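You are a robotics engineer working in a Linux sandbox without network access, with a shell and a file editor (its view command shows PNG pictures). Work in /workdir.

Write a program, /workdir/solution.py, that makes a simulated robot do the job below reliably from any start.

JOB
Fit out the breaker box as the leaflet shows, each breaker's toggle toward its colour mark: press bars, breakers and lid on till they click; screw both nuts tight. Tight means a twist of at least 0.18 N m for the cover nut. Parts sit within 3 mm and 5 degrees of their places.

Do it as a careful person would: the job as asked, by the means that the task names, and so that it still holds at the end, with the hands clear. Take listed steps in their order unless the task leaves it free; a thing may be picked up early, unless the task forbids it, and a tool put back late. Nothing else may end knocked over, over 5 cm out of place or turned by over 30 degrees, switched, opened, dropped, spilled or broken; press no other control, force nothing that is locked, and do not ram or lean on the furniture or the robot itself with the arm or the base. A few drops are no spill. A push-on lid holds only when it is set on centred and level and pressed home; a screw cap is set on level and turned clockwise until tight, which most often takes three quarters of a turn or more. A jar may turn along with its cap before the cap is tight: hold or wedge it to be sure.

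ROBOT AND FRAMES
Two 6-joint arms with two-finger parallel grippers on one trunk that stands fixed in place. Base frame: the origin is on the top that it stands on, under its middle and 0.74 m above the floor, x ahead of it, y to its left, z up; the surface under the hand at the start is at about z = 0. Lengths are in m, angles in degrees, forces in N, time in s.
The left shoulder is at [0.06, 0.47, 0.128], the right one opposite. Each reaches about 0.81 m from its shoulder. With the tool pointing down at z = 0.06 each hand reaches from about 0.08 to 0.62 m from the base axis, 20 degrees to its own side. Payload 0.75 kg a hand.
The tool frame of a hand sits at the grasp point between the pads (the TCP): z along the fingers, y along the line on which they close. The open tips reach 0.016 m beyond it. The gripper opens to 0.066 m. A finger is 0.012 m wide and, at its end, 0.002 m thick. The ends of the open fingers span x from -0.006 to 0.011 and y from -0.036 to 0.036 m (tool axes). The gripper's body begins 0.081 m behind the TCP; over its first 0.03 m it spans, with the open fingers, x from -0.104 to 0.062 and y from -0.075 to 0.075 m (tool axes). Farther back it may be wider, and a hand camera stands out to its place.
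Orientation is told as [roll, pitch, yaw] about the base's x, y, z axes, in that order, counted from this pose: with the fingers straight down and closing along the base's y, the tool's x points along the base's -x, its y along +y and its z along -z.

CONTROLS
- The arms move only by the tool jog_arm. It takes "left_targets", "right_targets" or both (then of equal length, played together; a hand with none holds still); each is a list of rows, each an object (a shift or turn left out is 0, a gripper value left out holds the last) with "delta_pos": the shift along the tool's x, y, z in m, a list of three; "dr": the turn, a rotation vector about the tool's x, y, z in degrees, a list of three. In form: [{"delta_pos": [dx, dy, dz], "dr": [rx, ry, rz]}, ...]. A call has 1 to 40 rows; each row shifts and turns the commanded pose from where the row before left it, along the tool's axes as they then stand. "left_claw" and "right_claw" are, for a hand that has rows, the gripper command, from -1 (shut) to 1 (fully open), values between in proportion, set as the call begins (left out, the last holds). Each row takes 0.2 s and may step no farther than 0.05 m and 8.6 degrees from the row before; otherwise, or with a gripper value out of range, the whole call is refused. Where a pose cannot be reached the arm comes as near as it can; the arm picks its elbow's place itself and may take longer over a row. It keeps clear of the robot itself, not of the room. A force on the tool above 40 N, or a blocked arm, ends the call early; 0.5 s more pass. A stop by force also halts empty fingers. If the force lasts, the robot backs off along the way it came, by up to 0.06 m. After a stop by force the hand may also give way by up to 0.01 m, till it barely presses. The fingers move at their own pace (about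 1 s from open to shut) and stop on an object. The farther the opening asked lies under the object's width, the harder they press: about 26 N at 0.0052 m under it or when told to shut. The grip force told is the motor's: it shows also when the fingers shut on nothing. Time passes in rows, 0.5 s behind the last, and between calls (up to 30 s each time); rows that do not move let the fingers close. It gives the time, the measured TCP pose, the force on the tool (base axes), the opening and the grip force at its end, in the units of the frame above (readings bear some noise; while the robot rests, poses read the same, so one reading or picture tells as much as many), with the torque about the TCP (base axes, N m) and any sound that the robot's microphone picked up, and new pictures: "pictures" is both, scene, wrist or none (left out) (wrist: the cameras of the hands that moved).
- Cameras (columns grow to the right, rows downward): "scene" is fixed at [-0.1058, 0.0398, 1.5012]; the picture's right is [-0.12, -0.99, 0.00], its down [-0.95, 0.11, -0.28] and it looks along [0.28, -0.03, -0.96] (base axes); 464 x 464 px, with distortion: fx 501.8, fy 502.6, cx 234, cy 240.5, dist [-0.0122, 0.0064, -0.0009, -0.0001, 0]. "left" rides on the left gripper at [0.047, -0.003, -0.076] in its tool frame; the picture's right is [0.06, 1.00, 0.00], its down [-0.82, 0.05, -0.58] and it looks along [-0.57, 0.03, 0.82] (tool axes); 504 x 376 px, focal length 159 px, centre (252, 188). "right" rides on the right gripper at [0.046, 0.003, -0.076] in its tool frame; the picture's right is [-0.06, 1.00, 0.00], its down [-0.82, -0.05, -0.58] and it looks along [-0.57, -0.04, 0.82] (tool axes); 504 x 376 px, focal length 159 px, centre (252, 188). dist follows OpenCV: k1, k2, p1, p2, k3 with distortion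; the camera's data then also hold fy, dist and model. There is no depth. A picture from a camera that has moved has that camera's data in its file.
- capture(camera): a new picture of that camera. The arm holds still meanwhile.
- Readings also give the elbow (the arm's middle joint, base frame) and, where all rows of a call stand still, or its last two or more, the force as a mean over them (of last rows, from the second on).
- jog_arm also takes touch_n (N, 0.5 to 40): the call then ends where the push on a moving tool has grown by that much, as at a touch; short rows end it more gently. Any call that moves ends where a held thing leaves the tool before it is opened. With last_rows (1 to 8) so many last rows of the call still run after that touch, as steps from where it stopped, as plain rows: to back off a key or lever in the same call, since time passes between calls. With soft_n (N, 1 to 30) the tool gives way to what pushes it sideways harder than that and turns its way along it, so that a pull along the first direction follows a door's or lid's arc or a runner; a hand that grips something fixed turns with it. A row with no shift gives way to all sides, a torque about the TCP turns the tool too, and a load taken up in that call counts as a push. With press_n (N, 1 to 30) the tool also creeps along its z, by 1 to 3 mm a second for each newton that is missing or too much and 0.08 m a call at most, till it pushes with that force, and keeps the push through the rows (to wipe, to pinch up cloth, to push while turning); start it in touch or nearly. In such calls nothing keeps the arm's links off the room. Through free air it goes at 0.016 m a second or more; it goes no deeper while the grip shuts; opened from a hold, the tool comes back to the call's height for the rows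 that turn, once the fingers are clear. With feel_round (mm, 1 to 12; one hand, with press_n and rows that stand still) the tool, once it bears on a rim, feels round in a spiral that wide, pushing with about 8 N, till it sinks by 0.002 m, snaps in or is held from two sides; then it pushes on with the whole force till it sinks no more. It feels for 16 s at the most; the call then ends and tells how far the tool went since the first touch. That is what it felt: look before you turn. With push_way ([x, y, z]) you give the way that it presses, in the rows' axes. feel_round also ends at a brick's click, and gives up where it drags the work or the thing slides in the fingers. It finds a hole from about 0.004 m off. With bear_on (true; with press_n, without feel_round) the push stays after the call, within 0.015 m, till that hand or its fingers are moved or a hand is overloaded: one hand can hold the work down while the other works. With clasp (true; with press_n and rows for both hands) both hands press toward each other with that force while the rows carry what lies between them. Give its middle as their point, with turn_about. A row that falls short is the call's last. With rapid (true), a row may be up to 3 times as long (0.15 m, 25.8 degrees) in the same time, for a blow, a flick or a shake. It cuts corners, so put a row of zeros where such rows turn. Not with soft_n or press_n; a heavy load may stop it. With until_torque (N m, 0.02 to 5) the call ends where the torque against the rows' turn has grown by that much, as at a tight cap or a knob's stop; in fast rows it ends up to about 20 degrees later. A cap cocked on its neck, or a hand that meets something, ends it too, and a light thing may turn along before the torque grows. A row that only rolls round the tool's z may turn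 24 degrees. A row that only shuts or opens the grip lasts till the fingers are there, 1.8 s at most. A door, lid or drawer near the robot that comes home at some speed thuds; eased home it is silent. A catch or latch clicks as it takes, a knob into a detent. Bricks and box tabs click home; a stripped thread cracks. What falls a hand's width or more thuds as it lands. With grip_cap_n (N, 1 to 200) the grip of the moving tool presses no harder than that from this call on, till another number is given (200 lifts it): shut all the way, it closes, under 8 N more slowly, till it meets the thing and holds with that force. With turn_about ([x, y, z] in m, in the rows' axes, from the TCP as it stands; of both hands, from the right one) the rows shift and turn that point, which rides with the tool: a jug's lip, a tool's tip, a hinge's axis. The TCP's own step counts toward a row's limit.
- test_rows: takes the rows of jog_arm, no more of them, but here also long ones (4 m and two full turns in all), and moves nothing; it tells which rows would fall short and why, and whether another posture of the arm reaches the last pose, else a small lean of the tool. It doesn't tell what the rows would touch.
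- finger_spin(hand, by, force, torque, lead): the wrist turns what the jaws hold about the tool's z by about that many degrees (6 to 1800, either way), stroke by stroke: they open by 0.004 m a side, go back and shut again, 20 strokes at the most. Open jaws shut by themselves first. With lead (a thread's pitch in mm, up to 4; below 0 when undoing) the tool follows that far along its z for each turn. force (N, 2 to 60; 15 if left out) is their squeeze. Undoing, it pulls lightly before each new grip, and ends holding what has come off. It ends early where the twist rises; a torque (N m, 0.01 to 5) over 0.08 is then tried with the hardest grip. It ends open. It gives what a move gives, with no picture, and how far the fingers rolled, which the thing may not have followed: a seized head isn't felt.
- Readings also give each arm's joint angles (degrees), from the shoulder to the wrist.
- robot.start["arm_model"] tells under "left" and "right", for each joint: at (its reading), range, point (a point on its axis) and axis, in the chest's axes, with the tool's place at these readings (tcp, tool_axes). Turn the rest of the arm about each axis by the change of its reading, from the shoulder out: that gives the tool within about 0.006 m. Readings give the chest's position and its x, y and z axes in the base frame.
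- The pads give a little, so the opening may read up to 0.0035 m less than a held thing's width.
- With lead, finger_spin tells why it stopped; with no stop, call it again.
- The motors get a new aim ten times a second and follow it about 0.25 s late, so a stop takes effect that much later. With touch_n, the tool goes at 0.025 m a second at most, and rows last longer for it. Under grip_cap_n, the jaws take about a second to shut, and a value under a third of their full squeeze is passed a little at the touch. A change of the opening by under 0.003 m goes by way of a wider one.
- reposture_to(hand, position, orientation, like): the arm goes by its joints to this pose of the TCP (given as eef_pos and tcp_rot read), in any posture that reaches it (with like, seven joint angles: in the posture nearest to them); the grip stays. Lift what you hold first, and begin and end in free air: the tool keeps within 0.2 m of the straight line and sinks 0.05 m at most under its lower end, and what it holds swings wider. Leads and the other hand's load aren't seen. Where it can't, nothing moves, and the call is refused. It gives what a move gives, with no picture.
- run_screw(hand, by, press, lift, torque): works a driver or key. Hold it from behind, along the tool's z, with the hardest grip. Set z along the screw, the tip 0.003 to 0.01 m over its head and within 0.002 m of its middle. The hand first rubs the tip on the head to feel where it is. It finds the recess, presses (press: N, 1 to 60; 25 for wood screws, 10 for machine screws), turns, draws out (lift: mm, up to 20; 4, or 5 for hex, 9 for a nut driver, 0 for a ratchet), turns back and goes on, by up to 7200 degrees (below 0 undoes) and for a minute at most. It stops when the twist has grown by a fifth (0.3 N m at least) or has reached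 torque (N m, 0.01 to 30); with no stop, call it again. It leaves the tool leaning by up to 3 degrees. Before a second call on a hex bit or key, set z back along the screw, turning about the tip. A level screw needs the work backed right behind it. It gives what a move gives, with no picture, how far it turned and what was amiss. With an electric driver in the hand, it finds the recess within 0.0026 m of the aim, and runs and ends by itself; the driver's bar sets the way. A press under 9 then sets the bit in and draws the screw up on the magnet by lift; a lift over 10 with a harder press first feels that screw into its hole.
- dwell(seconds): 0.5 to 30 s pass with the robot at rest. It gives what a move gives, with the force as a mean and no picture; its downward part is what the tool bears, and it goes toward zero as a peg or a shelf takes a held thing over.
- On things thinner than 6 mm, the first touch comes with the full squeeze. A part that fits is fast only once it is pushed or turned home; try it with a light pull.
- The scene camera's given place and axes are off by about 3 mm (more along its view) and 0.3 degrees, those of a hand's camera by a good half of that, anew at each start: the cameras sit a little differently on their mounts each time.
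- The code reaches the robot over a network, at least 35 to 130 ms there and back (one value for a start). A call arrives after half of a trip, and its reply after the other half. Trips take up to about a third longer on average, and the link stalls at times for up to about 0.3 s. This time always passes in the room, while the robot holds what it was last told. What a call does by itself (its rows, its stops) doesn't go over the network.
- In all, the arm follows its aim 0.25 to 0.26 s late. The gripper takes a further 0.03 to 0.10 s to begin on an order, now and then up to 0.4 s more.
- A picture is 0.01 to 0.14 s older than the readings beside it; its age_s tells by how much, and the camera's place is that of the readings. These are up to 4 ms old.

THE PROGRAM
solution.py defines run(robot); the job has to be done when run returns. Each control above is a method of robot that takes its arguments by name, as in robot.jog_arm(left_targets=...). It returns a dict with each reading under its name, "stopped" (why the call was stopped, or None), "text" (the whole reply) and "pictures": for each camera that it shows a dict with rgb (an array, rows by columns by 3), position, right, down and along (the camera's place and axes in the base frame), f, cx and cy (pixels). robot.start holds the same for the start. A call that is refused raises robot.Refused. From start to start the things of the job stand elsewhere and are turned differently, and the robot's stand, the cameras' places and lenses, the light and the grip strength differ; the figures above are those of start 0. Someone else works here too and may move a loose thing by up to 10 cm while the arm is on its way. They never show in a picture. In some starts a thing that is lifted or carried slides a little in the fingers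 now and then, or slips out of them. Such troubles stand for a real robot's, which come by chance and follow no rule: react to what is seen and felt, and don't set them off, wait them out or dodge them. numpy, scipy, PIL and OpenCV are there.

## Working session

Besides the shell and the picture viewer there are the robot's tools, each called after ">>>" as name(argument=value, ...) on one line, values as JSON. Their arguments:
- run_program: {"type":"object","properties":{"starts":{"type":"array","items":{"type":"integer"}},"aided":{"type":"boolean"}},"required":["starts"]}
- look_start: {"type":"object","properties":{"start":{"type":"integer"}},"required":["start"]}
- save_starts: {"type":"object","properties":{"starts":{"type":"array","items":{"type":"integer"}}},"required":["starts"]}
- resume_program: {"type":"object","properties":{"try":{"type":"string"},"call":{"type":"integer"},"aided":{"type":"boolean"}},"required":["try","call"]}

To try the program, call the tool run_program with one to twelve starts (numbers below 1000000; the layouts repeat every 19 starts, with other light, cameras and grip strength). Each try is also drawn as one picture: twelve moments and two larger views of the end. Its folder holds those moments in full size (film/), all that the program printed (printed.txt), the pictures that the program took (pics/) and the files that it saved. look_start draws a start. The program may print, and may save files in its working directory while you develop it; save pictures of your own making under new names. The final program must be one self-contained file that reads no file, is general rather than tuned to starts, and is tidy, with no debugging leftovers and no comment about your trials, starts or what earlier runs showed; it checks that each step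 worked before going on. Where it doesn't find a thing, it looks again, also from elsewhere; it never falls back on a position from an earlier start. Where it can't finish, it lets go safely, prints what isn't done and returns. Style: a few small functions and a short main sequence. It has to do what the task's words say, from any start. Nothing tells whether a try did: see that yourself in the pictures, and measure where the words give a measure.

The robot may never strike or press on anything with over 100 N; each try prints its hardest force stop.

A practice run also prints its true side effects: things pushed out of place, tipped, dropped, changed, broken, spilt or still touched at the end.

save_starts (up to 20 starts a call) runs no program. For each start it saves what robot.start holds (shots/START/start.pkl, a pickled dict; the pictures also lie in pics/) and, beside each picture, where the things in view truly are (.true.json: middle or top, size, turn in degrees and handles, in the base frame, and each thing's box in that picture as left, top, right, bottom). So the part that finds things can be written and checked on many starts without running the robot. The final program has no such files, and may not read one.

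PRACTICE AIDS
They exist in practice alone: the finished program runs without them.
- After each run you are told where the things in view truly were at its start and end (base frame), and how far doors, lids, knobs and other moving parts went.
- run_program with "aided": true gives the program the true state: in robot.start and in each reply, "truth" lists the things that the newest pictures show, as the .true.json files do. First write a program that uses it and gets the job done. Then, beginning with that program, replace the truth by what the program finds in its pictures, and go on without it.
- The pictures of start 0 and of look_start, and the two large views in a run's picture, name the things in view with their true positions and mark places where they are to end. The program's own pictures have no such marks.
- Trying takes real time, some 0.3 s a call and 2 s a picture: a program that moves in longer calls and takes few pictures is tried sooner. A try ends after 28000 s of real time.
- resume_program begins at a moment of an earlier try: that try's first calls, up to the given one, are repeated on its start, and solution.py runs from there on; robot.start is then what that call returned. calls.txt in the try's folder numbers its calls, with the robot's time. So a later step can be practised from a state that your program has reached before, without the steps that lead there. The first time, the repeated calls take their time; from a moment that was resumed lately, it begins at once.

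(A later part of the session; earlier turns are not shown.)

```bash
cd /workdir && cat src/a_geom.py src/b_solid.py src/c_vision.py
```

```text
import itertools

import cv2
import numpy as np
from scipy.spatial.transform import Rotation

MM = 0.001
UP = np.array([0.0, 0.0, 1.0])


# ---------------------------------------------------------------- poses (4 x 4 matrices)

def turn(x=0.0, y=0.0, z=0.0):
    """Turn about the fixed x, y and z axes, in that order (degrees)."""
    return pose(Rotation.from_euler("xyz", [x, y, z], degrees=True).as_matrix())


def shift(x=0.0, y=0.0, z=0.0):
    return pose(np.eye(3), [x, y, z])


def pose(axes, origin=(0.0, 0.0, 0.0)):
    T = np.eye(4)
    T[:3, :3], T[:3, 3] = axes, origin
    return T


def inv(T):
    return pose(T[:3, :3].T, -T[:3, :3].T @ T[:3, 3])


def place(T, points):
    return np.asarray(points, float) @ T[:3, :3].T + T[:3, 3]


def nudged(T, step):
    """T shifted by step[:3] and turned about its own origin by step[3:] (outer axes, radians)."""
    return pose(Rotation.from_rotvec(step[3:]).as_matrix() @ T[:3, :3], T[:3, 3] + step[:3])


def step_between(A, B):
    """The step that nudges A into B."""
    return np.r_[B[:3, 3] - A[:3, 3], Rotation.from_matrix(B[:3, :3] @ A[:3, :3].T).as_rotvec()]


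def apart(A, B):
    """Distance (m) and angle (degrees) between two poses."""
    step = step_between(A, B)
    return np.linalg.norm(step[:3]), np.degrees(np.linalg.norm(step[3:]))


def heading(T):
    return np.degrees(np.arctan2(T[1, 0], T[0, 0]))


def raised(T, height):
    return shift(z=height) @ T


def unit(v):
    return v / np.maximum(np.linalg.norm(v, axis=-1, keepdims=True), 1e-12)


DOWN = turn(y=180)  # the tool with its fingers straight down, closing along y


# ---------------------------------------------------------------- arm kinematics

def spin(axis, angle):
    c, s = np.cos(angle), np.sin(angle)
    i, j = (axis + 1) % 3, (axis + 2) % 3
    T = np.eye(4)
    T[i, i], T[i, j], T[j, i], T[j, j] = c, -s, s, c
    return T


UPPER_ARM, FOREARM, HAND = (0.06, 0.3), 0.3, 0.1997
JOINT_AXES = (2, 1, 1, 0, 1, 0)
LINKS = (shift(), shift(), shift(UPPER_ARM[0], 0, UPPER_ARM[1]), shift(), shift(FOREARM), shift())
FLANGE = shift(HAND) @ turn(y=90)
JOINT_RANGE = np.radians([[-170, -100, -76, -170, -100, -170], [170, 67, 84, 170, 122, 170]])


def chain(shoulder, q):
    """The frames of the six joints and, last, of the tool."""
    T, frames = shift(*shoulder), []
    for link, axis, angle in zip(LINKS, JOINT_AXES, q):
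        T = T @ link @ spin(axis, angle)
        frames.append(T)
    return frames + [T @ FLANGE]


def jacobian(shoulder, q):
    frames = chain(shoulder, q)
    axes = np.array([T[:3, axis] for T, axis in zip(frames, JOINT_AXES)])
    levers = frames[-1][:3, 3] - np.array([T[:3, 3] for T in frames[:-1]])
    return np.c_[np.cross(axes, levers), axes].T


def joints_for(shoulder, T):
    """Joint angles for a tool pose; a pose out of reach gives the stretched arm."""
    wrist = T[:3, 3] - HAND * T[:3, 2] - shoulder
    out, upper = np.hypot(*wrist[:2]), np.hypot(*UPPER_ARM)
    span, offset = np.linalg.norm(wrist), np.arctan2(*UPPER_ARM)
    bend = np.arccos(np.clip((span ** 2 - upper ** 2 - FOREARM ** 2) / (2 * upper * FOREARM), -1, 1))
    lead = np.arctan2(FOREARM * np.sin(bend), upper + FOREARM * np.cos(bend))
    q = [np.arctan2(wrist[1], wrist[0]), np.arctan2(out, wrist[2]) - lead - offset, bend + offset - np.pi / 2]
    R = (spin(2, q[0]) @ spin(1, q[1] + q[2])).T[:3, :3] @ T[:3, :3] @ FLANGE[:3, :3].T
    return np.r_[q, np.arctan2(R[1, 0], -R[2, 0]), np.arccos(np.clip(R[0, 0], -1, 1)), np.arctan2(R[0, 1], R[0, 2])]


# ---------------------------------------------------------------- shapes

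WHITE, GREY, DARK, BLACK = (215, 210, 205), (190, 185, 180), (85, 85, 85), (35, 33, 32)
BLUE, RED, YELLOW, GREEN = (60, 100, 160), (175, 50, 55), (225, 185, 55), (45, 115, 45)
BRASS, ORANGE, STEEL = (175, 130, 55), (215, 105, 40), (185, 180, 150)
WOOD, MAT, LABEL = (190, 150, 100), (80, 110, 85), (232, 227, 222)
SIDE_LIGHT = 0.62


class Solid:
    """A convex upright prism, given in mm: its outline (anticlockwise), bottom, top and colours."""

    def __init__(self, outline, bottom, top, colour, sides=None, frame=np.eye(4)):
        outline, n = np.asarray(outline, float) * MM, len(outline)
        low, high = (np.c_[outline, np.full(n, z * MM)] for z in (bottom, top))
        normals = np.r_[[UP, -UP], unit(np.cross(np.roll(low, -1, 0) - low, UP))]
        edges = [np.stack([high, np.roll(high, -1, 0)], 1)]
        if top - bottom > 0.5:
            edges += [np.stack([low, np.roll(low, -1, 0)], 1), np.stack([low, high], 1)]
        self.corners, self.edges = place(frame, np.r_[low, high]), place(frame, np.concatenate(edges))
        self.normals = normals @ frame[:3, :3].T
        self.offsets = (self.normals * place(frame, np.r_[high[:1], low[:1], low])).sum(1)
        self.colours = np.array([colour] * 2 + [sides or colour] * n, float)


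class Shape:
    def __init__(self, *solids):
        self.solids = solids
        self.edges = np.concatenate([s.edges for s in solids])
        corners = np.concatenate([s.corners for s in solids])
        self.low, self.high = corners.min(0), corners.max(0)
        bulky = [s for s in solids if np.ptp(s.corners, axis=0).min() > MM]
        self.normals, self.offsets = (np.concatenate([getattr(s, k) for s in bulky]) for k in ("normals", "offsets"))
        self.firsts = np.cumsum([0] + [len(s.offsets) for s in bulky[:-1]])


def block(x, y, z, colour, sides=None, frame=np.eye(4)):
    """A cuboid; x, y and z are ranges in mm, a single number being a half width."""
    (x0, x1), (y0, y1), (z0, z1) = (sorted(r) if np.ndim(r) else (-r, r) for r in (x, y, z))
    return Solid([(x0, y0), (x1, y0), (x1, y1), (x0, y1)], z0, z1, colour, sides, frame)


def rod(x, y, radius, z, colour, sides=None):
    angles = np.arange(12) * np.pi / 6
    return Solid(np.c_[x + radius * np.cos(angles), y + radius * np.sin(angles)], *z, colour, sides)


def fence(x, y, half_x, half_y, wall, z, colour, inside=None):
    """Four walls round the point x, y, with the given outer half sizes."""
    walls = []
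    for s in (-1, 1):
        walls += [block((x + s * half_x, x + s * (half_x - wall)), (y - half_y, y + half_y), z, colour),
                  block((x - half_x, x + half_x), (y + s * half_y, y + s * (half_y - wall)), z, colour)]
        walls[-2].colours[4 + s], walls[-1].colours[3 - s] = (inside or colour,) * 2
    return walls


def around(middle, half):
    return middle - half, middle + half


# ---------------------------------------------------------------- pictures

class View:
    """One picture with its camera; self.pose maps the camera's axes into the base frame."""

    def __init__(self, picture):
        axes = np.array([picture[k] for k in ("right", "down", "along")], float).T
        self.pose = pose(Rotation.from_matrix(axes).as_matrix(), picture["position"])
        self.focal = np.array([picture["f"], picture.get("fy", picture["f"])], float)
        self.centre = np.array([picture["cx"], picture["cy"]]) - 0.5
        self.rgb = np.asarray(picture["rgb"], np.float32)
        if picture.get("dist") is not None:
            K = np.array([[self.focal[0], 0, self.centre[0]], [0, self.focal[1], self.centre[1]], [0, 0, 1]])
            self.rgb = cv2.undistort(self.rgb, K, np.asarray(picture["dist"], float))
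        self.size = np.array(self.rgb.shape[1::-1])
        self.hidden = np.zeros(self.rgb.shape[:2], np.float32)

    def project(self, points):
        """Pixels and depths of points."""
        local = place(inv(self.pose), points)
        return local[..., :2] / np.maximum(local[..., 2:], 1e-4) * self.focal + self.centre, local[..., 2]

    def rays(self, uv):
        flat = (uv - self.centre) / self.focal
        return np.concatenate([flat, np.ones_like(flat[..., :1])], -1) @ self.pose[:3, :3].T

    def at_height(self, uv, z):
        rays = self.rays(np.asarray(uv, float))
        return self.pose[:3, 3] + rays * (z - self.pose[2, 3]) / np.minimum(rays[..., 2:], -1e-3)

    def inside(self, uv, margin=0):
        return np.all((uv >= margin) & (uv <= self.size - 1 - margin), -1)


def sample(image, uv):
    uv = np.asarray(uv, np.float32)
    return cv2.remap(image, uv[..., 0], uv[..., 1], cv2.INTER_LINEAR, borderMode=cv2.BORDER_REPLICATE)


def cast(view, bodies, uv):
    """Colour, depth and index of the body that each pixel sees; bodies are (shape, pose) pairs."""
    flat = uv.reshape(-1, 2)
    rays, (u, v) = view.rays(flat), flat.T.copy()
    depth, owner = np.full(len(flat), 9.0), np.full(len(flat), -1)
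    colour = np.tile(WOOD, (len(flat), 1)).astype(np.float32)
    for index, (shape, T) in enumerate(bodies):
        eye = place(inv(T), view.pose[:3, 3])
        for solid in shape.solids:
            corners, far = view.project(place(T, solid.corners))
            if far.max() < 0.005:
                continue
            (u0, v0), (u1, v1) = (corners.min(0), corners.max(0)) if far.min() > 0.005 else ((-1e9,) * 2, (1e9,) * 2)
            near = np.flatnonzero((u >= u0) & (u <= u1) & (v >= v0) & (v <= v1))
            if not len(near):
                continue
            normals = solid.normals @ T[:3, :3].T
            slope = normals @ rays[near].T + 1e-12
            reach = (solid.offsets - solid.normals @ eye)[:, None] / slope
            entries = np.where(slope < 0, reach, -9.0)
            entry = entries.max(0)
            hit = (entry < np.where(slope > 0, reach, 9.0).min(0)) & (entry > 0) & (entry < depth[near])
            shaded = solid.colours * (SIDE_LIGHT + (1 - SIDE_LIGHT) * normals[:, 2:])
            depth[near[hit]], owner[near[hit]] = entry[hit], index
            colour[near[hit]] = shaded[entries[:, hit].argmax(0)]
    shape = uv.shape[:-1]
    return colour.reshape(*shape, 3), depth.reshape(shape), owner.reshape(shape)


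# ---------------------------------------------------------------- matching a shape's edges with a picture

STEP, HALF = 0.5, 7  # an edge's profile: its spacing in pixels, and its points on either side
CHANNELS = np.array([[0.5, 0.65, 0.35], [0.75, -0.75, 0.0], [0.3, 0.3, -0.6]], np.float32).T


def edge_points(view, bodies, spacing):
    """Points along the bodies' edges, evenly spread in the picture, with the edges' directions."""
    ends = np.concatenate([place(T, shape.edges) for shape, T in bodies])
    lengths = np.linalg.norm(ends[:, 1] - ends[:, 0], axis=1)
    counts = np.ceil(lengths / MM).astype(int)
    edge = np.repeat(np.arange(len(ends)), counts)
    share = (np.arange(len(edge)) - np.repeat(np.cumsum(counts) - counts, counts) + 0.5) / counts[edge]
    along = (ends[:, 1] - ends[:, 0])[edge]
    points = ends[edge, 0] + share[:, None] * along
    uv, depth = view.project(points)
    tangent = view.project(points + 0.01 * along / counts[edge, None])[0] - uv
    seen = view.inside(uv, 3) & (depth > 0.02)
    travelled = np.cumsum(100 * np.linalg.norm(tangent, axis=1) * seen) // spacing
    keep = np.flatnonzero(np.diff(travelled, prepend=0) > 0)
    return points[keep], unit(tangent[keep]) @ [[0, 1], [-1, 0]]


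def edge_matches(view, bodies, others, reach, scale=1.0, spacing=3.0):
    """For points on the visible edges: how well the picture agrees at each shift across the edge."""
    points, normal = edge_points(view, bodies, spacing * scale)
    if len(points):
        uv, depth = view.project(points)
        colour, seen, _ = cast(view, bodies + others, uv[:, None] + normal[:, None] * [[-0.3], [0.3]])
        keep = (seen.max(1) > depth - 0.7 * MM) & (np.abs(colour[:, 0] - colour[:, 1]).sum(1) > 30)
        keep &= sample(view.hidden, uv[None])[0] == 0
        points, normal = points[keep], normal[keep]
    if len(points) < 4:
        return None
    uv = view.project(points)[0]

    def across(count, step=STEP):
        return uv[:, None] + normal[:, None] * (np.arange(-count, count + 1) * step * scale)[:, None]

    drawn = cast(view, bodies + others, across(2 * HALF + 6, STEP / 2) + normal[:, None] * STEP * scale / 4)[0]
    drawn = cv2.GaussianBlur(drawn @ CHANNELS, (13, 1), 3.0)
    expected = (drawn[:, 7:-4:2] + drawn[:, 8:-3:2] - drawn[:, 3:-8:2] - drawn[:, 4:-7:2]) / 2
    image = view.rgb if scale == 1 else cv2.GaussianBlur(view.rgb, (0, 0), 0.7 * np.sqrt(scale ** 2 - 1))
    shifts = int(np.ceil(reach / (STEP * scale)))
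    line, sideways = across(HALF + shifts + 1), (normal @ [[0, 1], [-1, 0]])[:, None] * scale
    real = sum(sample(image, line + k * sideways) for k in (-1, 0, 1)) @ CHANNELS / 3
    real = real[:, 2:] - real[:, :-2]
    real[sample(view.hidden, line[:, 1:-1]) > 0] = 0
    window = np.hanning(2 * HALF + 3)[1:-1].astype(np.float32)
    slid = np.lib.stride_tricks.sliding_window_view(real, 2 * HALF + 1, axis=1)
    agreement = np.einsum("nsck,nkc->ns", slid, expected * window[:, None])
    energy = np.lib.stride_tricks.sliding_window_view((real ** 2).sum(2), 2 * HALF + 1, axis=1) @ window
    agreement /= np.sqrt((energy + EDGE_NOISE) * ((expected ** 2).sum(2) @ window + 1)[:, None])
    return points, normal / (STEP * scale), np.maximum(agreement, 0) ** 2


EDGE_NOISE = 500.0


def pixel_rates(view, points, normal, origin):
    """How far each point moves across its edge for a shift of its body and a turn about origin."""
    uv, depth = view.project(points)
    local = np.c_[normal * view.focal, -(normal * (uv - view.centre)).sum(1)] / depth[:, None]
    rates = local @ view.pose[:3, :3].T
    return np.c_[rates, np.cross(points - origin, rates)]


def read_curves(curves, shifts):
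    """The curves' values at the shifts (trials by points), zero beyond their ends."""
    padded = np.pad(curves, ((0, 0), (1, 1)))
    return padded[np.arange(len(curves)), np.clip(np.rint(shifts + padded.shape[1] // 2), 0, padded.shape[1] - 1).astype(int)]


def peaks_near(curves, shifts, width):
    """Each curve's best peak near its shift: place and height."""
    middle, rows = curves.shape[1] // 2, np.arange(len(curves))
    offsets = np.arange(1, curves.shape[1] - 1) - middle
    is_peak = (curves[:, 1:-1] >= curves[:, :-2]) & (curves[:, 1:-1] > curves[:, 2:])
    best = (curves[:, 1:-1] * is_peak * np.exp(-0.5 * ((offsets - shifts[:, None]) / width) ** 2)).argmax(1)
    left, top, right = (curves[rows, best + k] for k in range(3))
    return offsets[best] + 0.5 * (right - left) / np.maximum(2 * top - left - right, 1e-6), top * is_peak[rows, best]


def spread(shifts_mm, turns_deg):
    """The covariance of a pose with these standard errors (one number or three for each)."""
    return np.diag(np.r_[np.ones(3) * shifts_mm * MM, np.radians(np.ones(3) * turns_deg)] ** 2)


def best_step(curves, rates, prior, rng):
    """Search the likely pose steps for the one at which most edges agree with the picture."""
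    weight, mean, cov = np.linalg.inv(prior), np.zeros(6), prior
    for width in (3.0, 2.0, 1.5, 1.0, 0.5):
        steps = np.r_[[mean], mean + rng.standard_normal((700, 6)) @ np.linalg.cholesky(cov).T]
        smooth = cv2.GaussianBlur(curves, (13, 1), width)
        merit = read_curves(smooth, steps @ rates.T).mean(1) - 0.002 * ((steps @ weight) * steps).sum(1)
        best = steps[np.argsort(-merit)[:20]]
        mean, cov = best[:4].mean(0), np.cov(best.T) + 0.03 * cov
    return mean


class Fit:
    """The pose of a group of bodies in a picture, found from a guess with covariance prior.

    bodies are (shape, pose in the group's frame); others hide them or lie behind them.
    score is the mean agreement of the visible edges, from 0 to 1."""

    def __init__(self, view, bodies, guess, prior, others=(), passes=((8, 1.0), (3, 1.0), (2, 1.0))):
        self.pose, self.cov, self.score, self.count = guess, prior, 0.0, 0
        self.evidence = np.zeros((6, 6))
        rng, weight = np.random.default_rng(0), np.linalg.inv(prior)
        for reach, scale in passes:
            found = edge_matches(view, [(s, self.pose @ T) for s, T in bodies], list(others), reach, scale)
            if found is None:
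                self.score, self.count = 0.0, 0
                return
            points, normal, curves = found
            rates, gone = pixel_rates(view, points, normal, self.pose[:3, 3]), step_between(guess, self.pose)
            step = best_step(curves, rates, self.cov_to_search(prior, rates, reach / scale), rng) if reach > 3 else np.zeros(6)
            for width in (2.5, 1.8, 1.2, 1.0):
                peak, height = peaks_near(curves, rates @ step, width)
                trust = height ** 2 * np.exp(-0.5 * ((peak - rates @ step) / width) ** 2)
                self.evidence = (rates.T * trust) @ rates / (2.0 + 0.03 * trust.sum())
                pull = rates.T @ (trust * peak) / (2.0 + 0.03 * trust.sum())
                step = np.linalg.solve(self.evidence + weight, pull - weight @ gone)
            self.pose, self.cov = nudged(self.pose, step), np.linalg.inv(self.evidence + weight)
            self.score, self.count = read_curves(curves, (rates @ step)[None]).mean(), len(points)

    @staticmethod
    def cov_to_search(prior, rates, reach):
        return np.linalg.inv(np.linalg.inv(prior) + rates.T @ rates / len(rates) / (reach / STEP / 1.5) ** 2)
```

```bash
cd /workdir && cat src/d_shapes.py src/e_arm.py src/f_plan.py
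```

```text
# ---------------------------------------------------------------- the things, in mm (x ahead, y left, as fitted)

PITCH, RAIL_SEAT, COVER_SEAT, STUD_Y = 18.2, 7.4, 13.0, 125.0
MARKS = (BLUE, RED, YELLOW, YELLOW, BLUE, RED, YELLOW)  # from the main block on
BOARD_TOP = 9 * MM


def box_shape():
    inner = (130, 128, 125)
    solids = [block(84, 144, (0, 4), GREY), *fence(0, 0, 85, 145, 3, (0, 13.5), WHITE, inner),
              block(17.7, 91, (4, 12), STEEL)]
    for slot, colour in enumerate((LABEL, LABEL) + MARKS):
        solids.append(block((-26, -50), around((4 - slot) * PITCH, 8), (4, 4.1), colour))
    for s in (-1, 1):
        solids += [rod(0, s * STUD_Y, 7, (4, 67.6), GREY), rod(0, s * STUD_Y, 2.5, (67.6, 86), GREY),
                   block(20, (s * 82.4, s * 90), (4, 29.2), DARK), *fence(-68, s * 50, 9, 31, 2.8, (4, 9), WHITE, inner),
                   block(around(-68, 6.2), around(s * 50, 28.2), (4, 4.1), DARK)]
    return Shape(*solids)


def breaker_shape(colour, poles=(0,)):
    wide = 8.75 + max(poles)
    solids = [block(45, wide, (4.7, 43.7), WHITE), block(22.4, wide, (43.7, 65.5), colour),
              block((17.9, 45), wide, (0, 4.7), WHITE), block((-17.9, -45), wide, (0, 4.7), WHITE),
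              block((-16, -1), wide - 2, (65.5, 65.6), BLACK), block((-14.6, -8.3), wide - 3.35, (65.5, 73.3), BLACK)]
    if len(poles) == 1:
        solids.append(block((8.5, 17.8), 7.8, (65.5, 65.6), LABEL))
    for y in poles:
        solids.append(block(around(40, 1.45), around(y, 4.7), (43.7, 43.8), BLACK))
        for x in (-34, 30):
            solids += [rod(x, y, 4, (43.7, 43.8), DARK), rod(x, y, 3, (43.7, 43.9), GREY)]
    return Shape(*solids)


def bar_shape(colour):
    screws = [rod(0, k * 10.4, 2.4, (23, 23.4), GREY) for k in range(-2, 3)]
    screws += [block(0.4, around(k * 10.4, 2.4), (23.4, 23.5), BLACK) for k in range(-2, 3)]
    return Shape(block(5.9, 28, (0, 15), colour), block(4, 26, (15, 23), BRASS), *screws)


def cover_shape():
    solids = [*fence(0, 0, 26.2, 86, 3.2, (54.6, 72.6), WHITE), *fence(0, 0, 85, 145, 3, (0, 54.6), WHITE)]
    for s in (-1, 1):
        solids += [block((s * 26.2, s * 85), 145, (54.6, 57.6), WHITE), block(26.2, (s * 86, s * 145), (54.6, 57.6), WHITE),
                   rod(0, s * STUD_Y, 3.3, (57.6, 57.7), DARK)]
        solids += [block(around(s * (51.1 + 6 * k), 1), 60, (57.6, 57.7), DARK) for k in range(4)]
    return Shape(*solids)


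def lid_shape():
    frame = fence(0, 0, 29.3, 89, 2.9, (0, 7.2), (90, 90, 92))
    for wall in frame:
        wall.colours[2:] = BLACK
    return Shape(*frame, block(5.8, 19.8, (9, 22.6), (105, 105, 107), BLACK))


BOX, COVER, LID = box_shape(), cover_shape(), lid_shape()
BOARD = Shape(block((-120, 240), 450, (-9, 0), MAT))
COMB = Shape(block(3, 81, (10.1, 25), ORANGE))
HOLDER = Shape(block(8.8, 75.3, (-2, 8.8), (125, 95, 65)))
NUT = Shape(rod(0, 0, 12.4, (0, 17.8), (55, 55, 55)), rod(0, 0, 5.3, (17.8, 17.9), (200, 150, 55)),
            rod(0, 0, 3.2, (17.8, 18), BLACK))


# ---------------------------------------------------------------- an arm that learns its own errors

# What is learnt: joint offsets, joint slack, sag of shoulder and elbow, camera mount, place of the base.
OFFSETS, SLACK, SAG, MOUNT, BASE = slice(0, 6), slice(6, 12), slice(12, 14), slice(14, 20), slice(20, 23)
DOUBT = np.r_[np.radians([2, 1.5, 2, 3, 3, 3, .05, .06, .12, .1, .12, .15, .5, .5]),
              [1.3 * MM] * 3, np.radians([.25] * 3), 7 * MM, 7 * MM, 1 * MM]
FINGER = MM * np.array([(11, 0, 14), (0.5, 0, 14), (11, 2.5, 14), (0.5, 2.5, 14), (-21, 7, -62), (-21, 24, -62),
                        (20, 5, -42), (20, 22, -42)])
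KNUCKLE = MM * np.array([(x, y, z) for x, z in ((21, -42), (28, -47), (29, -62), (20, -80), (-16, -80), (-16, -62))
                         for y in (7, 25)])
FULL_GAP = 0.066
GIVE = np.radians([0.1, 0.2, 0.1, 0.6, 0.6, 0.6])  # how far each joint yields to 1 N m


class Arm:
    """Poses are true tool poses in the frame in which the box is known."""

    def __init__(self, robot, name):
        start = robot.start
        self.robot, self.name = robot, name
        self.shoulder = np.add(start["arm_model"][name]["point"][1], start["chest position"])
        self.side = np.sign(self.shoulder[1])
        self.errors, self.doubt = np.zeros(len(DOUBT)), np.diag(DOUBT ** 2)
        self.play = np.zeros(6)  # how far each joint's command lies beyond its reading in free air
        self.strain = np.zeros(6)  # and how much farther while the tool pushes
        self.mount = shift(46.5 * MM, -2.9 * MM * self.side, -75.4 * MM) @ turn(-35.1, 0, 90 - 3.45 * self.side)
        self.read(start)

    def read(self, reply):
        self.reply, self.gap = reply, reply[self.name + "_finger_gap"]
        read = shift(*reply[self.name + "_eef_pos"]) @ turn(*reply[self.name + "_tcp_rot"]) @ DOWN
        self.q = joints_for(self.shoulder, read)

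    # -- calibration

    @staticmethod
    def joint_errors(q, errors):
        levers = np.array([0.6 * np.sin(q[1] + 0.2) + 0.4 * np.cos(q[1] + q[2]), np.cos(q[1] + q[2])]) - 0.8
        return errors[OFFSETS] + errors[SLACK] + np.r_[0, errors[SAG] * levers, 0, 0, 0]

    def tool(self, errors=None):
        errors = self.errors if errors is None else errors
        return chain(self.shoulder + errors[BASE], self.q + self.joint_errors(self.q, errors))[-1]

    def camera(self, errors=None):
        errors = self.errors if errors is None else errors
        return self.tool(errors) @ nudged(self.mount, errors[MOUNT])

    def joints(self, T):
        """The readings at which the tool truly is at T."""
        q = joints_for(self.shoulder + self.errors[BASE], T)
        return q - self.joint_errors(q - self.errors[OFFSETS], self.errors)

    def look(self):
        picture = self.reply["pictures"].get(self.name) or self.robot.capture(camera=self.name)["pictures"][self.name]
        return self.aim(View(picture))

    def aim(self, view):
        """Give a picture the camera's pose and blank out the fingers."""
        view.pose, view.hidden = self.camera(), np.zeros_like(view.hidden)
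        for side, piece in itertools.product((-1, 1), (FINGER, KNUCKLE)):
            uv, _ = view.project(place(self.tool(), (piece + [0, self.gap / 2, 0]) * [1, side, 1]))
            cv2.fillConvexPoly(view.hidden, cv2.convexHull(uv.clip(-3000, 3000).round().astype(np.int32)), 1)
        view.hidden = cv2.dilate(view.hidden, np.ones((7, 7)))
        return view

    def sight_rates(self, origin):
        """How a fixed frame seems to move, in this camera's picture, for each error of the arm."""
        camera = self.camera()
        return np.array([step_between(origin, camera @ inv(self.camera(self.errors + d)) @ origin)
                         for d in np.eye(len(DOUBT)) * 1e-5]).T / 1e-5

    def learn(self, rates, step, cov):
        """Kalman update from the posterior (step, cov) of a fit whose prior came from these rates."""
        prior = rates @ self.doubt @ rates.T
        gain = self.doubt @ rates.T @ np.linalg.inv(prior)
        self.errors = self.errors + gain @ step
        self.doubt = self.doubt - gain @ (prior - cov) @ gain.T

    def forget_slack(self, moved):
        kept = np.ones(len(DOUBT))
        kept[SLACK] = np.exp(-np.degrees(np.abs(moved).max()) / 25)
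        self.errors = self.errors * kept
        self.doubt = self.doubt * np.outer(kept, kept) + np.diag((1 - kept ** 2) * DOUBT ** 2)

    # -- motion

    def play_limits(self, q):
        """The play at which each joint starts to move backward, and forward, against its friction."""
        radius = np.hypot(*chain(np.zeros(3), q)[4][:2, 3])
        return (np.radians([-0.15, 0.35 - 4.9 * radius, -0.5, -0.15, -0.3, -0.2]),
                np.radians([0.15, 0.15, 0.5, 0.15, 0.25, 0.2]))

    def jog(self, commands, touching=False, **options):
        """Send commanded poses, counted from self.command(), as rows; keep track of the play."""
        before, start = self.q, self.command()
        rows = [inv(A) @ B for A, B in zip([start] + commands, commands)]
        if "claw" in options:
            options[self.name + "_claw"] = options.pop("claw")
        options[self.name + "_targets"] = [
            {"delta_pos": D[:3, 3].tolist(), "dr": Rotation.from_matrix(D[:3, :3]).as_rotvec(degrees=True).tolist()}
            for D in rows]
        self.read(self.robot.jog_arm(**options))
        beyond = joints_for(self.shoulder, commands[-1]) - self.q
        self.play = np.clip(beyond, *self.play_limits(self.q))
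        self.strain = (beyond - self.play) * (touching and not self.reply["stopped"])
        self.forget_slack(self.q - before)
        return self.reply

    def command(self):
        return chain(self.shoulder, self.q + self.play + self.strain)[-1]

    def commands_along(self, poses, pushes):
        """Commanded poses that take the tool through these poses while it pushes down with these forces."""
        q, play, commands = self.q, self.play, []
        for T, push in zip(poses, pushes):
            goal = self.joints(T)
            backward, forward = self.play_limits(goal)
            share = np.clip(np.abs(goal - q) / np.radians(0.1), 0, 1)
            q, play = goal, play + share * (np.where(goal > q, forward, backward) - play)
            commands.append(chain(self.shoulder, q + play - push * GIVE * jacobian(self.shoulder, q)[2])[-1])
        return commands

    def follow(self, poses, rest=0, pushes=0.0, **options):
        commands = []
        for command in self.commands_along(poses, np.ones(len(poses)) * pushes):
            commands += line(commands[-1] if commands else self.command(), command, 0.048, 8.4)
        commands += commands[-1:] * rest
        while len(commands) > 40:
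            start = self.command()
            reply = self.jog(commands[:36], **{**options, "pictures": "none"})
            if reply["stopped"]:
                return reply
            commands = line(self.command(), commands[36], 0.048, 8.4) + commands[37:]
        return self.jog(commands, **options)

    def move(self, T, step=0.03, **options):
        return self.follow(line(self.tool(), T, step, 7), **options)

    def settle(self, T, within=0.5 * MM, tries=6, tilt=0.6):
        """Creep up on T until the readings say that the tool is there; its height matters least."""
        tolerance = np.r_[within, within, 2 * MM, np.radians([tilt] * 3)]
        for _ in range(tries):
            error = step_between(self.tool(), T) / tolerance
            if np.abs(error).max() < 1:
                return True
            rates = jacobian(self.shoulder, self.q) / tolerance[:, None]
            steps = np.linalg.solve(rates.T @ rates + np.eye(6) / np.radians(0.3) ** 2, rates.T @ error)
            self.follow([nudged(self.tool(), rates @ steps * tolerance)] if np.abs(error).max() < 3 else [T])
        return False

    def travel(self, T, height, **options):
        """Up to the given height, across, and down to T."""
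        here = self.tool()
        high = [raised(P, max(0.0, height - P[2, 3])) for P in (here, T)]
        poses = line(here, high[0], 0.025, 7) + self.crossing(*high) + line(high[1], T, 0.025, 7)
        return self.follow([self.within_reach(P) for P in poses[:-1]] + [T], **options)

    def crossing(self, A, B):
        """A straight way from A to B on which the wrist rolls the way that its range allows."""
        ends = []
        for P in (A, B):
            axis = np.cross(-UP, P[:3, 2])
            lean = unit(axis) * np.arccos(np.clip(-P[2, 2], -1, 1))
            yaw = heading(nudged(P, np.r_[0, 0, 0, -lean]) @ inv(DOWN))
            q = np.degrees(self.joints(P))
            ends.append(np.r_[P[:3, 3], lean, yaw + 360 * np.round((q[0] - q[5] - yaw) / 360)])
        change = ends[1] - ends[0]
        count = int(max(np.linalg.norm(change[:3]) / 0.03, np.hypot(np.degrees(np.linalg.norm(change[3:6])), change[6]) / 7)) + 1
        return [nudged(turn(z=e[6]) @ DOWN, e[:6]) for e in np.linspace(*ends, count + 1)[1:]]

    def stretch(self, T):
        return np.linalg.norm(T[:3, 3] - HAND * T[:3, 2] - self.shoulder)

    def within_reach(self, T, limit=0.59):
        """T, leant away from the shoulder as far as it takes to reach it."""
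        axis = unit(np.cross(T[:3, 2], T[:3, 3] - self.shoulder))
        for _ in range(45):
            if self.stretch(T) <= limit:
                break
            T = nudged(T, np.r_[0, 0, 0, np.radians(1) * axis])
        return T

    def grip(self, gap, **options):
        return self.jog([self.command()] * 3, claw=float(np.clip(2 * gap / FULL_GAP - 1, -1, 1)), **options)


def line(A, B, step, angle):
    """Poses from A (left out) to B, no farther apart than step and angle."""
    distance, turned = apart(A, B)
    count = int(max(distance / step, turned / angle)) + 1
    return [nudged(A, step_between(A, B) * (k + 1) / count) for k in range(count)]


# ---------------------------------------------------------------- parts, room for the hand, grips

PAD = MM * np.array([5.5, 0.0, 7.0])  # the middle between the pads, in the tool's frame


def cloud(x, y, z, spacing):
    """Points on the faces of a cuboid given by ranges in mm."""
    axes = [np.linspace(a, b, int(np.ceil((b - a) / spacing)) + 1) for a, b in (x, y, z)]
    grid = np.stack(np.meshgrid(*axes), -1).reshape(-1, 3)
    return MM * grid[((grid == grid.min(0)) | (grid == grid.max(0))).any(1)]


FINGER_POINTS = np.concatenate([cloud((0.5 - 21 * k, 11 + 12 * k), (5 * k, 2.5 + 20 * k), (15 - 65 * k,) * 2, 6 + 10 * k)
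                                for k in (0, 0.06, 0.12, 0.2, 0.3, 0.42, 0.55, 0.7, 0.85, 1, 1.2)])
HAND_POINTS = np.concatenate([cloud((-22, 26), (-75, 75), (-100, -81), 15), cloud((-104, -30), (-24, 24), (-135, -98), 15),
                              cloud((36, 62), (-12, 12), (-90, -70), 12), cloud((-25, 28), (-32, 32), (-230, -100), 25)])


def hand_points(gap):
    finger = FINGER_POINTS + [0, gap / 2, 0]
    return np.concatenate([finger, finger * [1, -1, 1], HAND_POINTS])


def clearance(points, bodies, enough=0.02):
    """How near the points come to the table or to one of the bodies."""
    least = min(enough, points[:, 2].min())
    for shape, T in bodies:
        local = place(inv(T), points)
        local = local[np.all((local > shape.low - enough) & (local < shape.high + enough), 1)]
        if len(local):
            heights = local @ shape.normals.T - shape.offsets
            least = min(least, np.maximum.reduceat(heights, shape.firsts, 1).min())
    return least


class Grip:
    """A way to hold a part: the tool's pose in the part's frame, and the width between the pads."""

    def __init__(self, point, yaw, lean, width, spare, cost=0.0):
        self.tool = shift(*MM * np.array(point)) @ turn(z=yaw) @ turn(y=lean) @ DOWN @ shift(*-PAD)
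        self.lean, self.width, self.cost = lean, width * MM, cost + (lean / 25) ** 2
        self.opening = min(FULL_GAP, (width + 2 * spare) * MM)


def grips(point, width, spare, yaws=(90, -90), most=50, cost=0.0):
    return [Grip(point, yaw, lean, width, spare, cost) for yaw in yaws for lean in range(-most, most + 1, 5)]


class Part:
    """A loose thing; seat is its place in the box's frame, turns are the yaws that leave it looking the same."""

    def __init__(self, name, shape, seat, holds, turns=(0, 180)):
        self.name, self.shape, self.seat, self.grips, self.turns = name, shape, seat, holds, turns
        self.pose, self.fitted = None, False


def strain(arm, T):
    """How awkward the pose is for the arm: 0 for easy, infinite for out of reach."""
    q, stretch = arm.joints(T), arm.stretch(T)
    if stretch > 0.597 or (q < JOINT_RANGE[0]).any() or (q > JOINT_RANGE[1]).any() or q[4] < 0.3 or abs(q[3]) > 1.6:
        return np.inf
    return (max(0.0, stretch - 0.55) / 0.03) ** 2 + (max(0.0, abs(q[5]) - 2.4) / 0.4) ** 2


def grip_cost(arm, grip, part_pose, bodies, spare=None):
    """The cost of standing at a part with this grip, and of rising from there."""
    T = part_pose @ grip.tool
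    cost = strain(arm, T) + 0.3 * strain(arm, raised(T, 0.035))
    if cost < np.inf:
        room = clearance(place(T, hand_points(grip.opening if spare is None else grip.width + 2 * spare)), bodies)
        cost += np.inf if room < 0.5 * MM else (4 * MM / room) ** 2
    return cost
```

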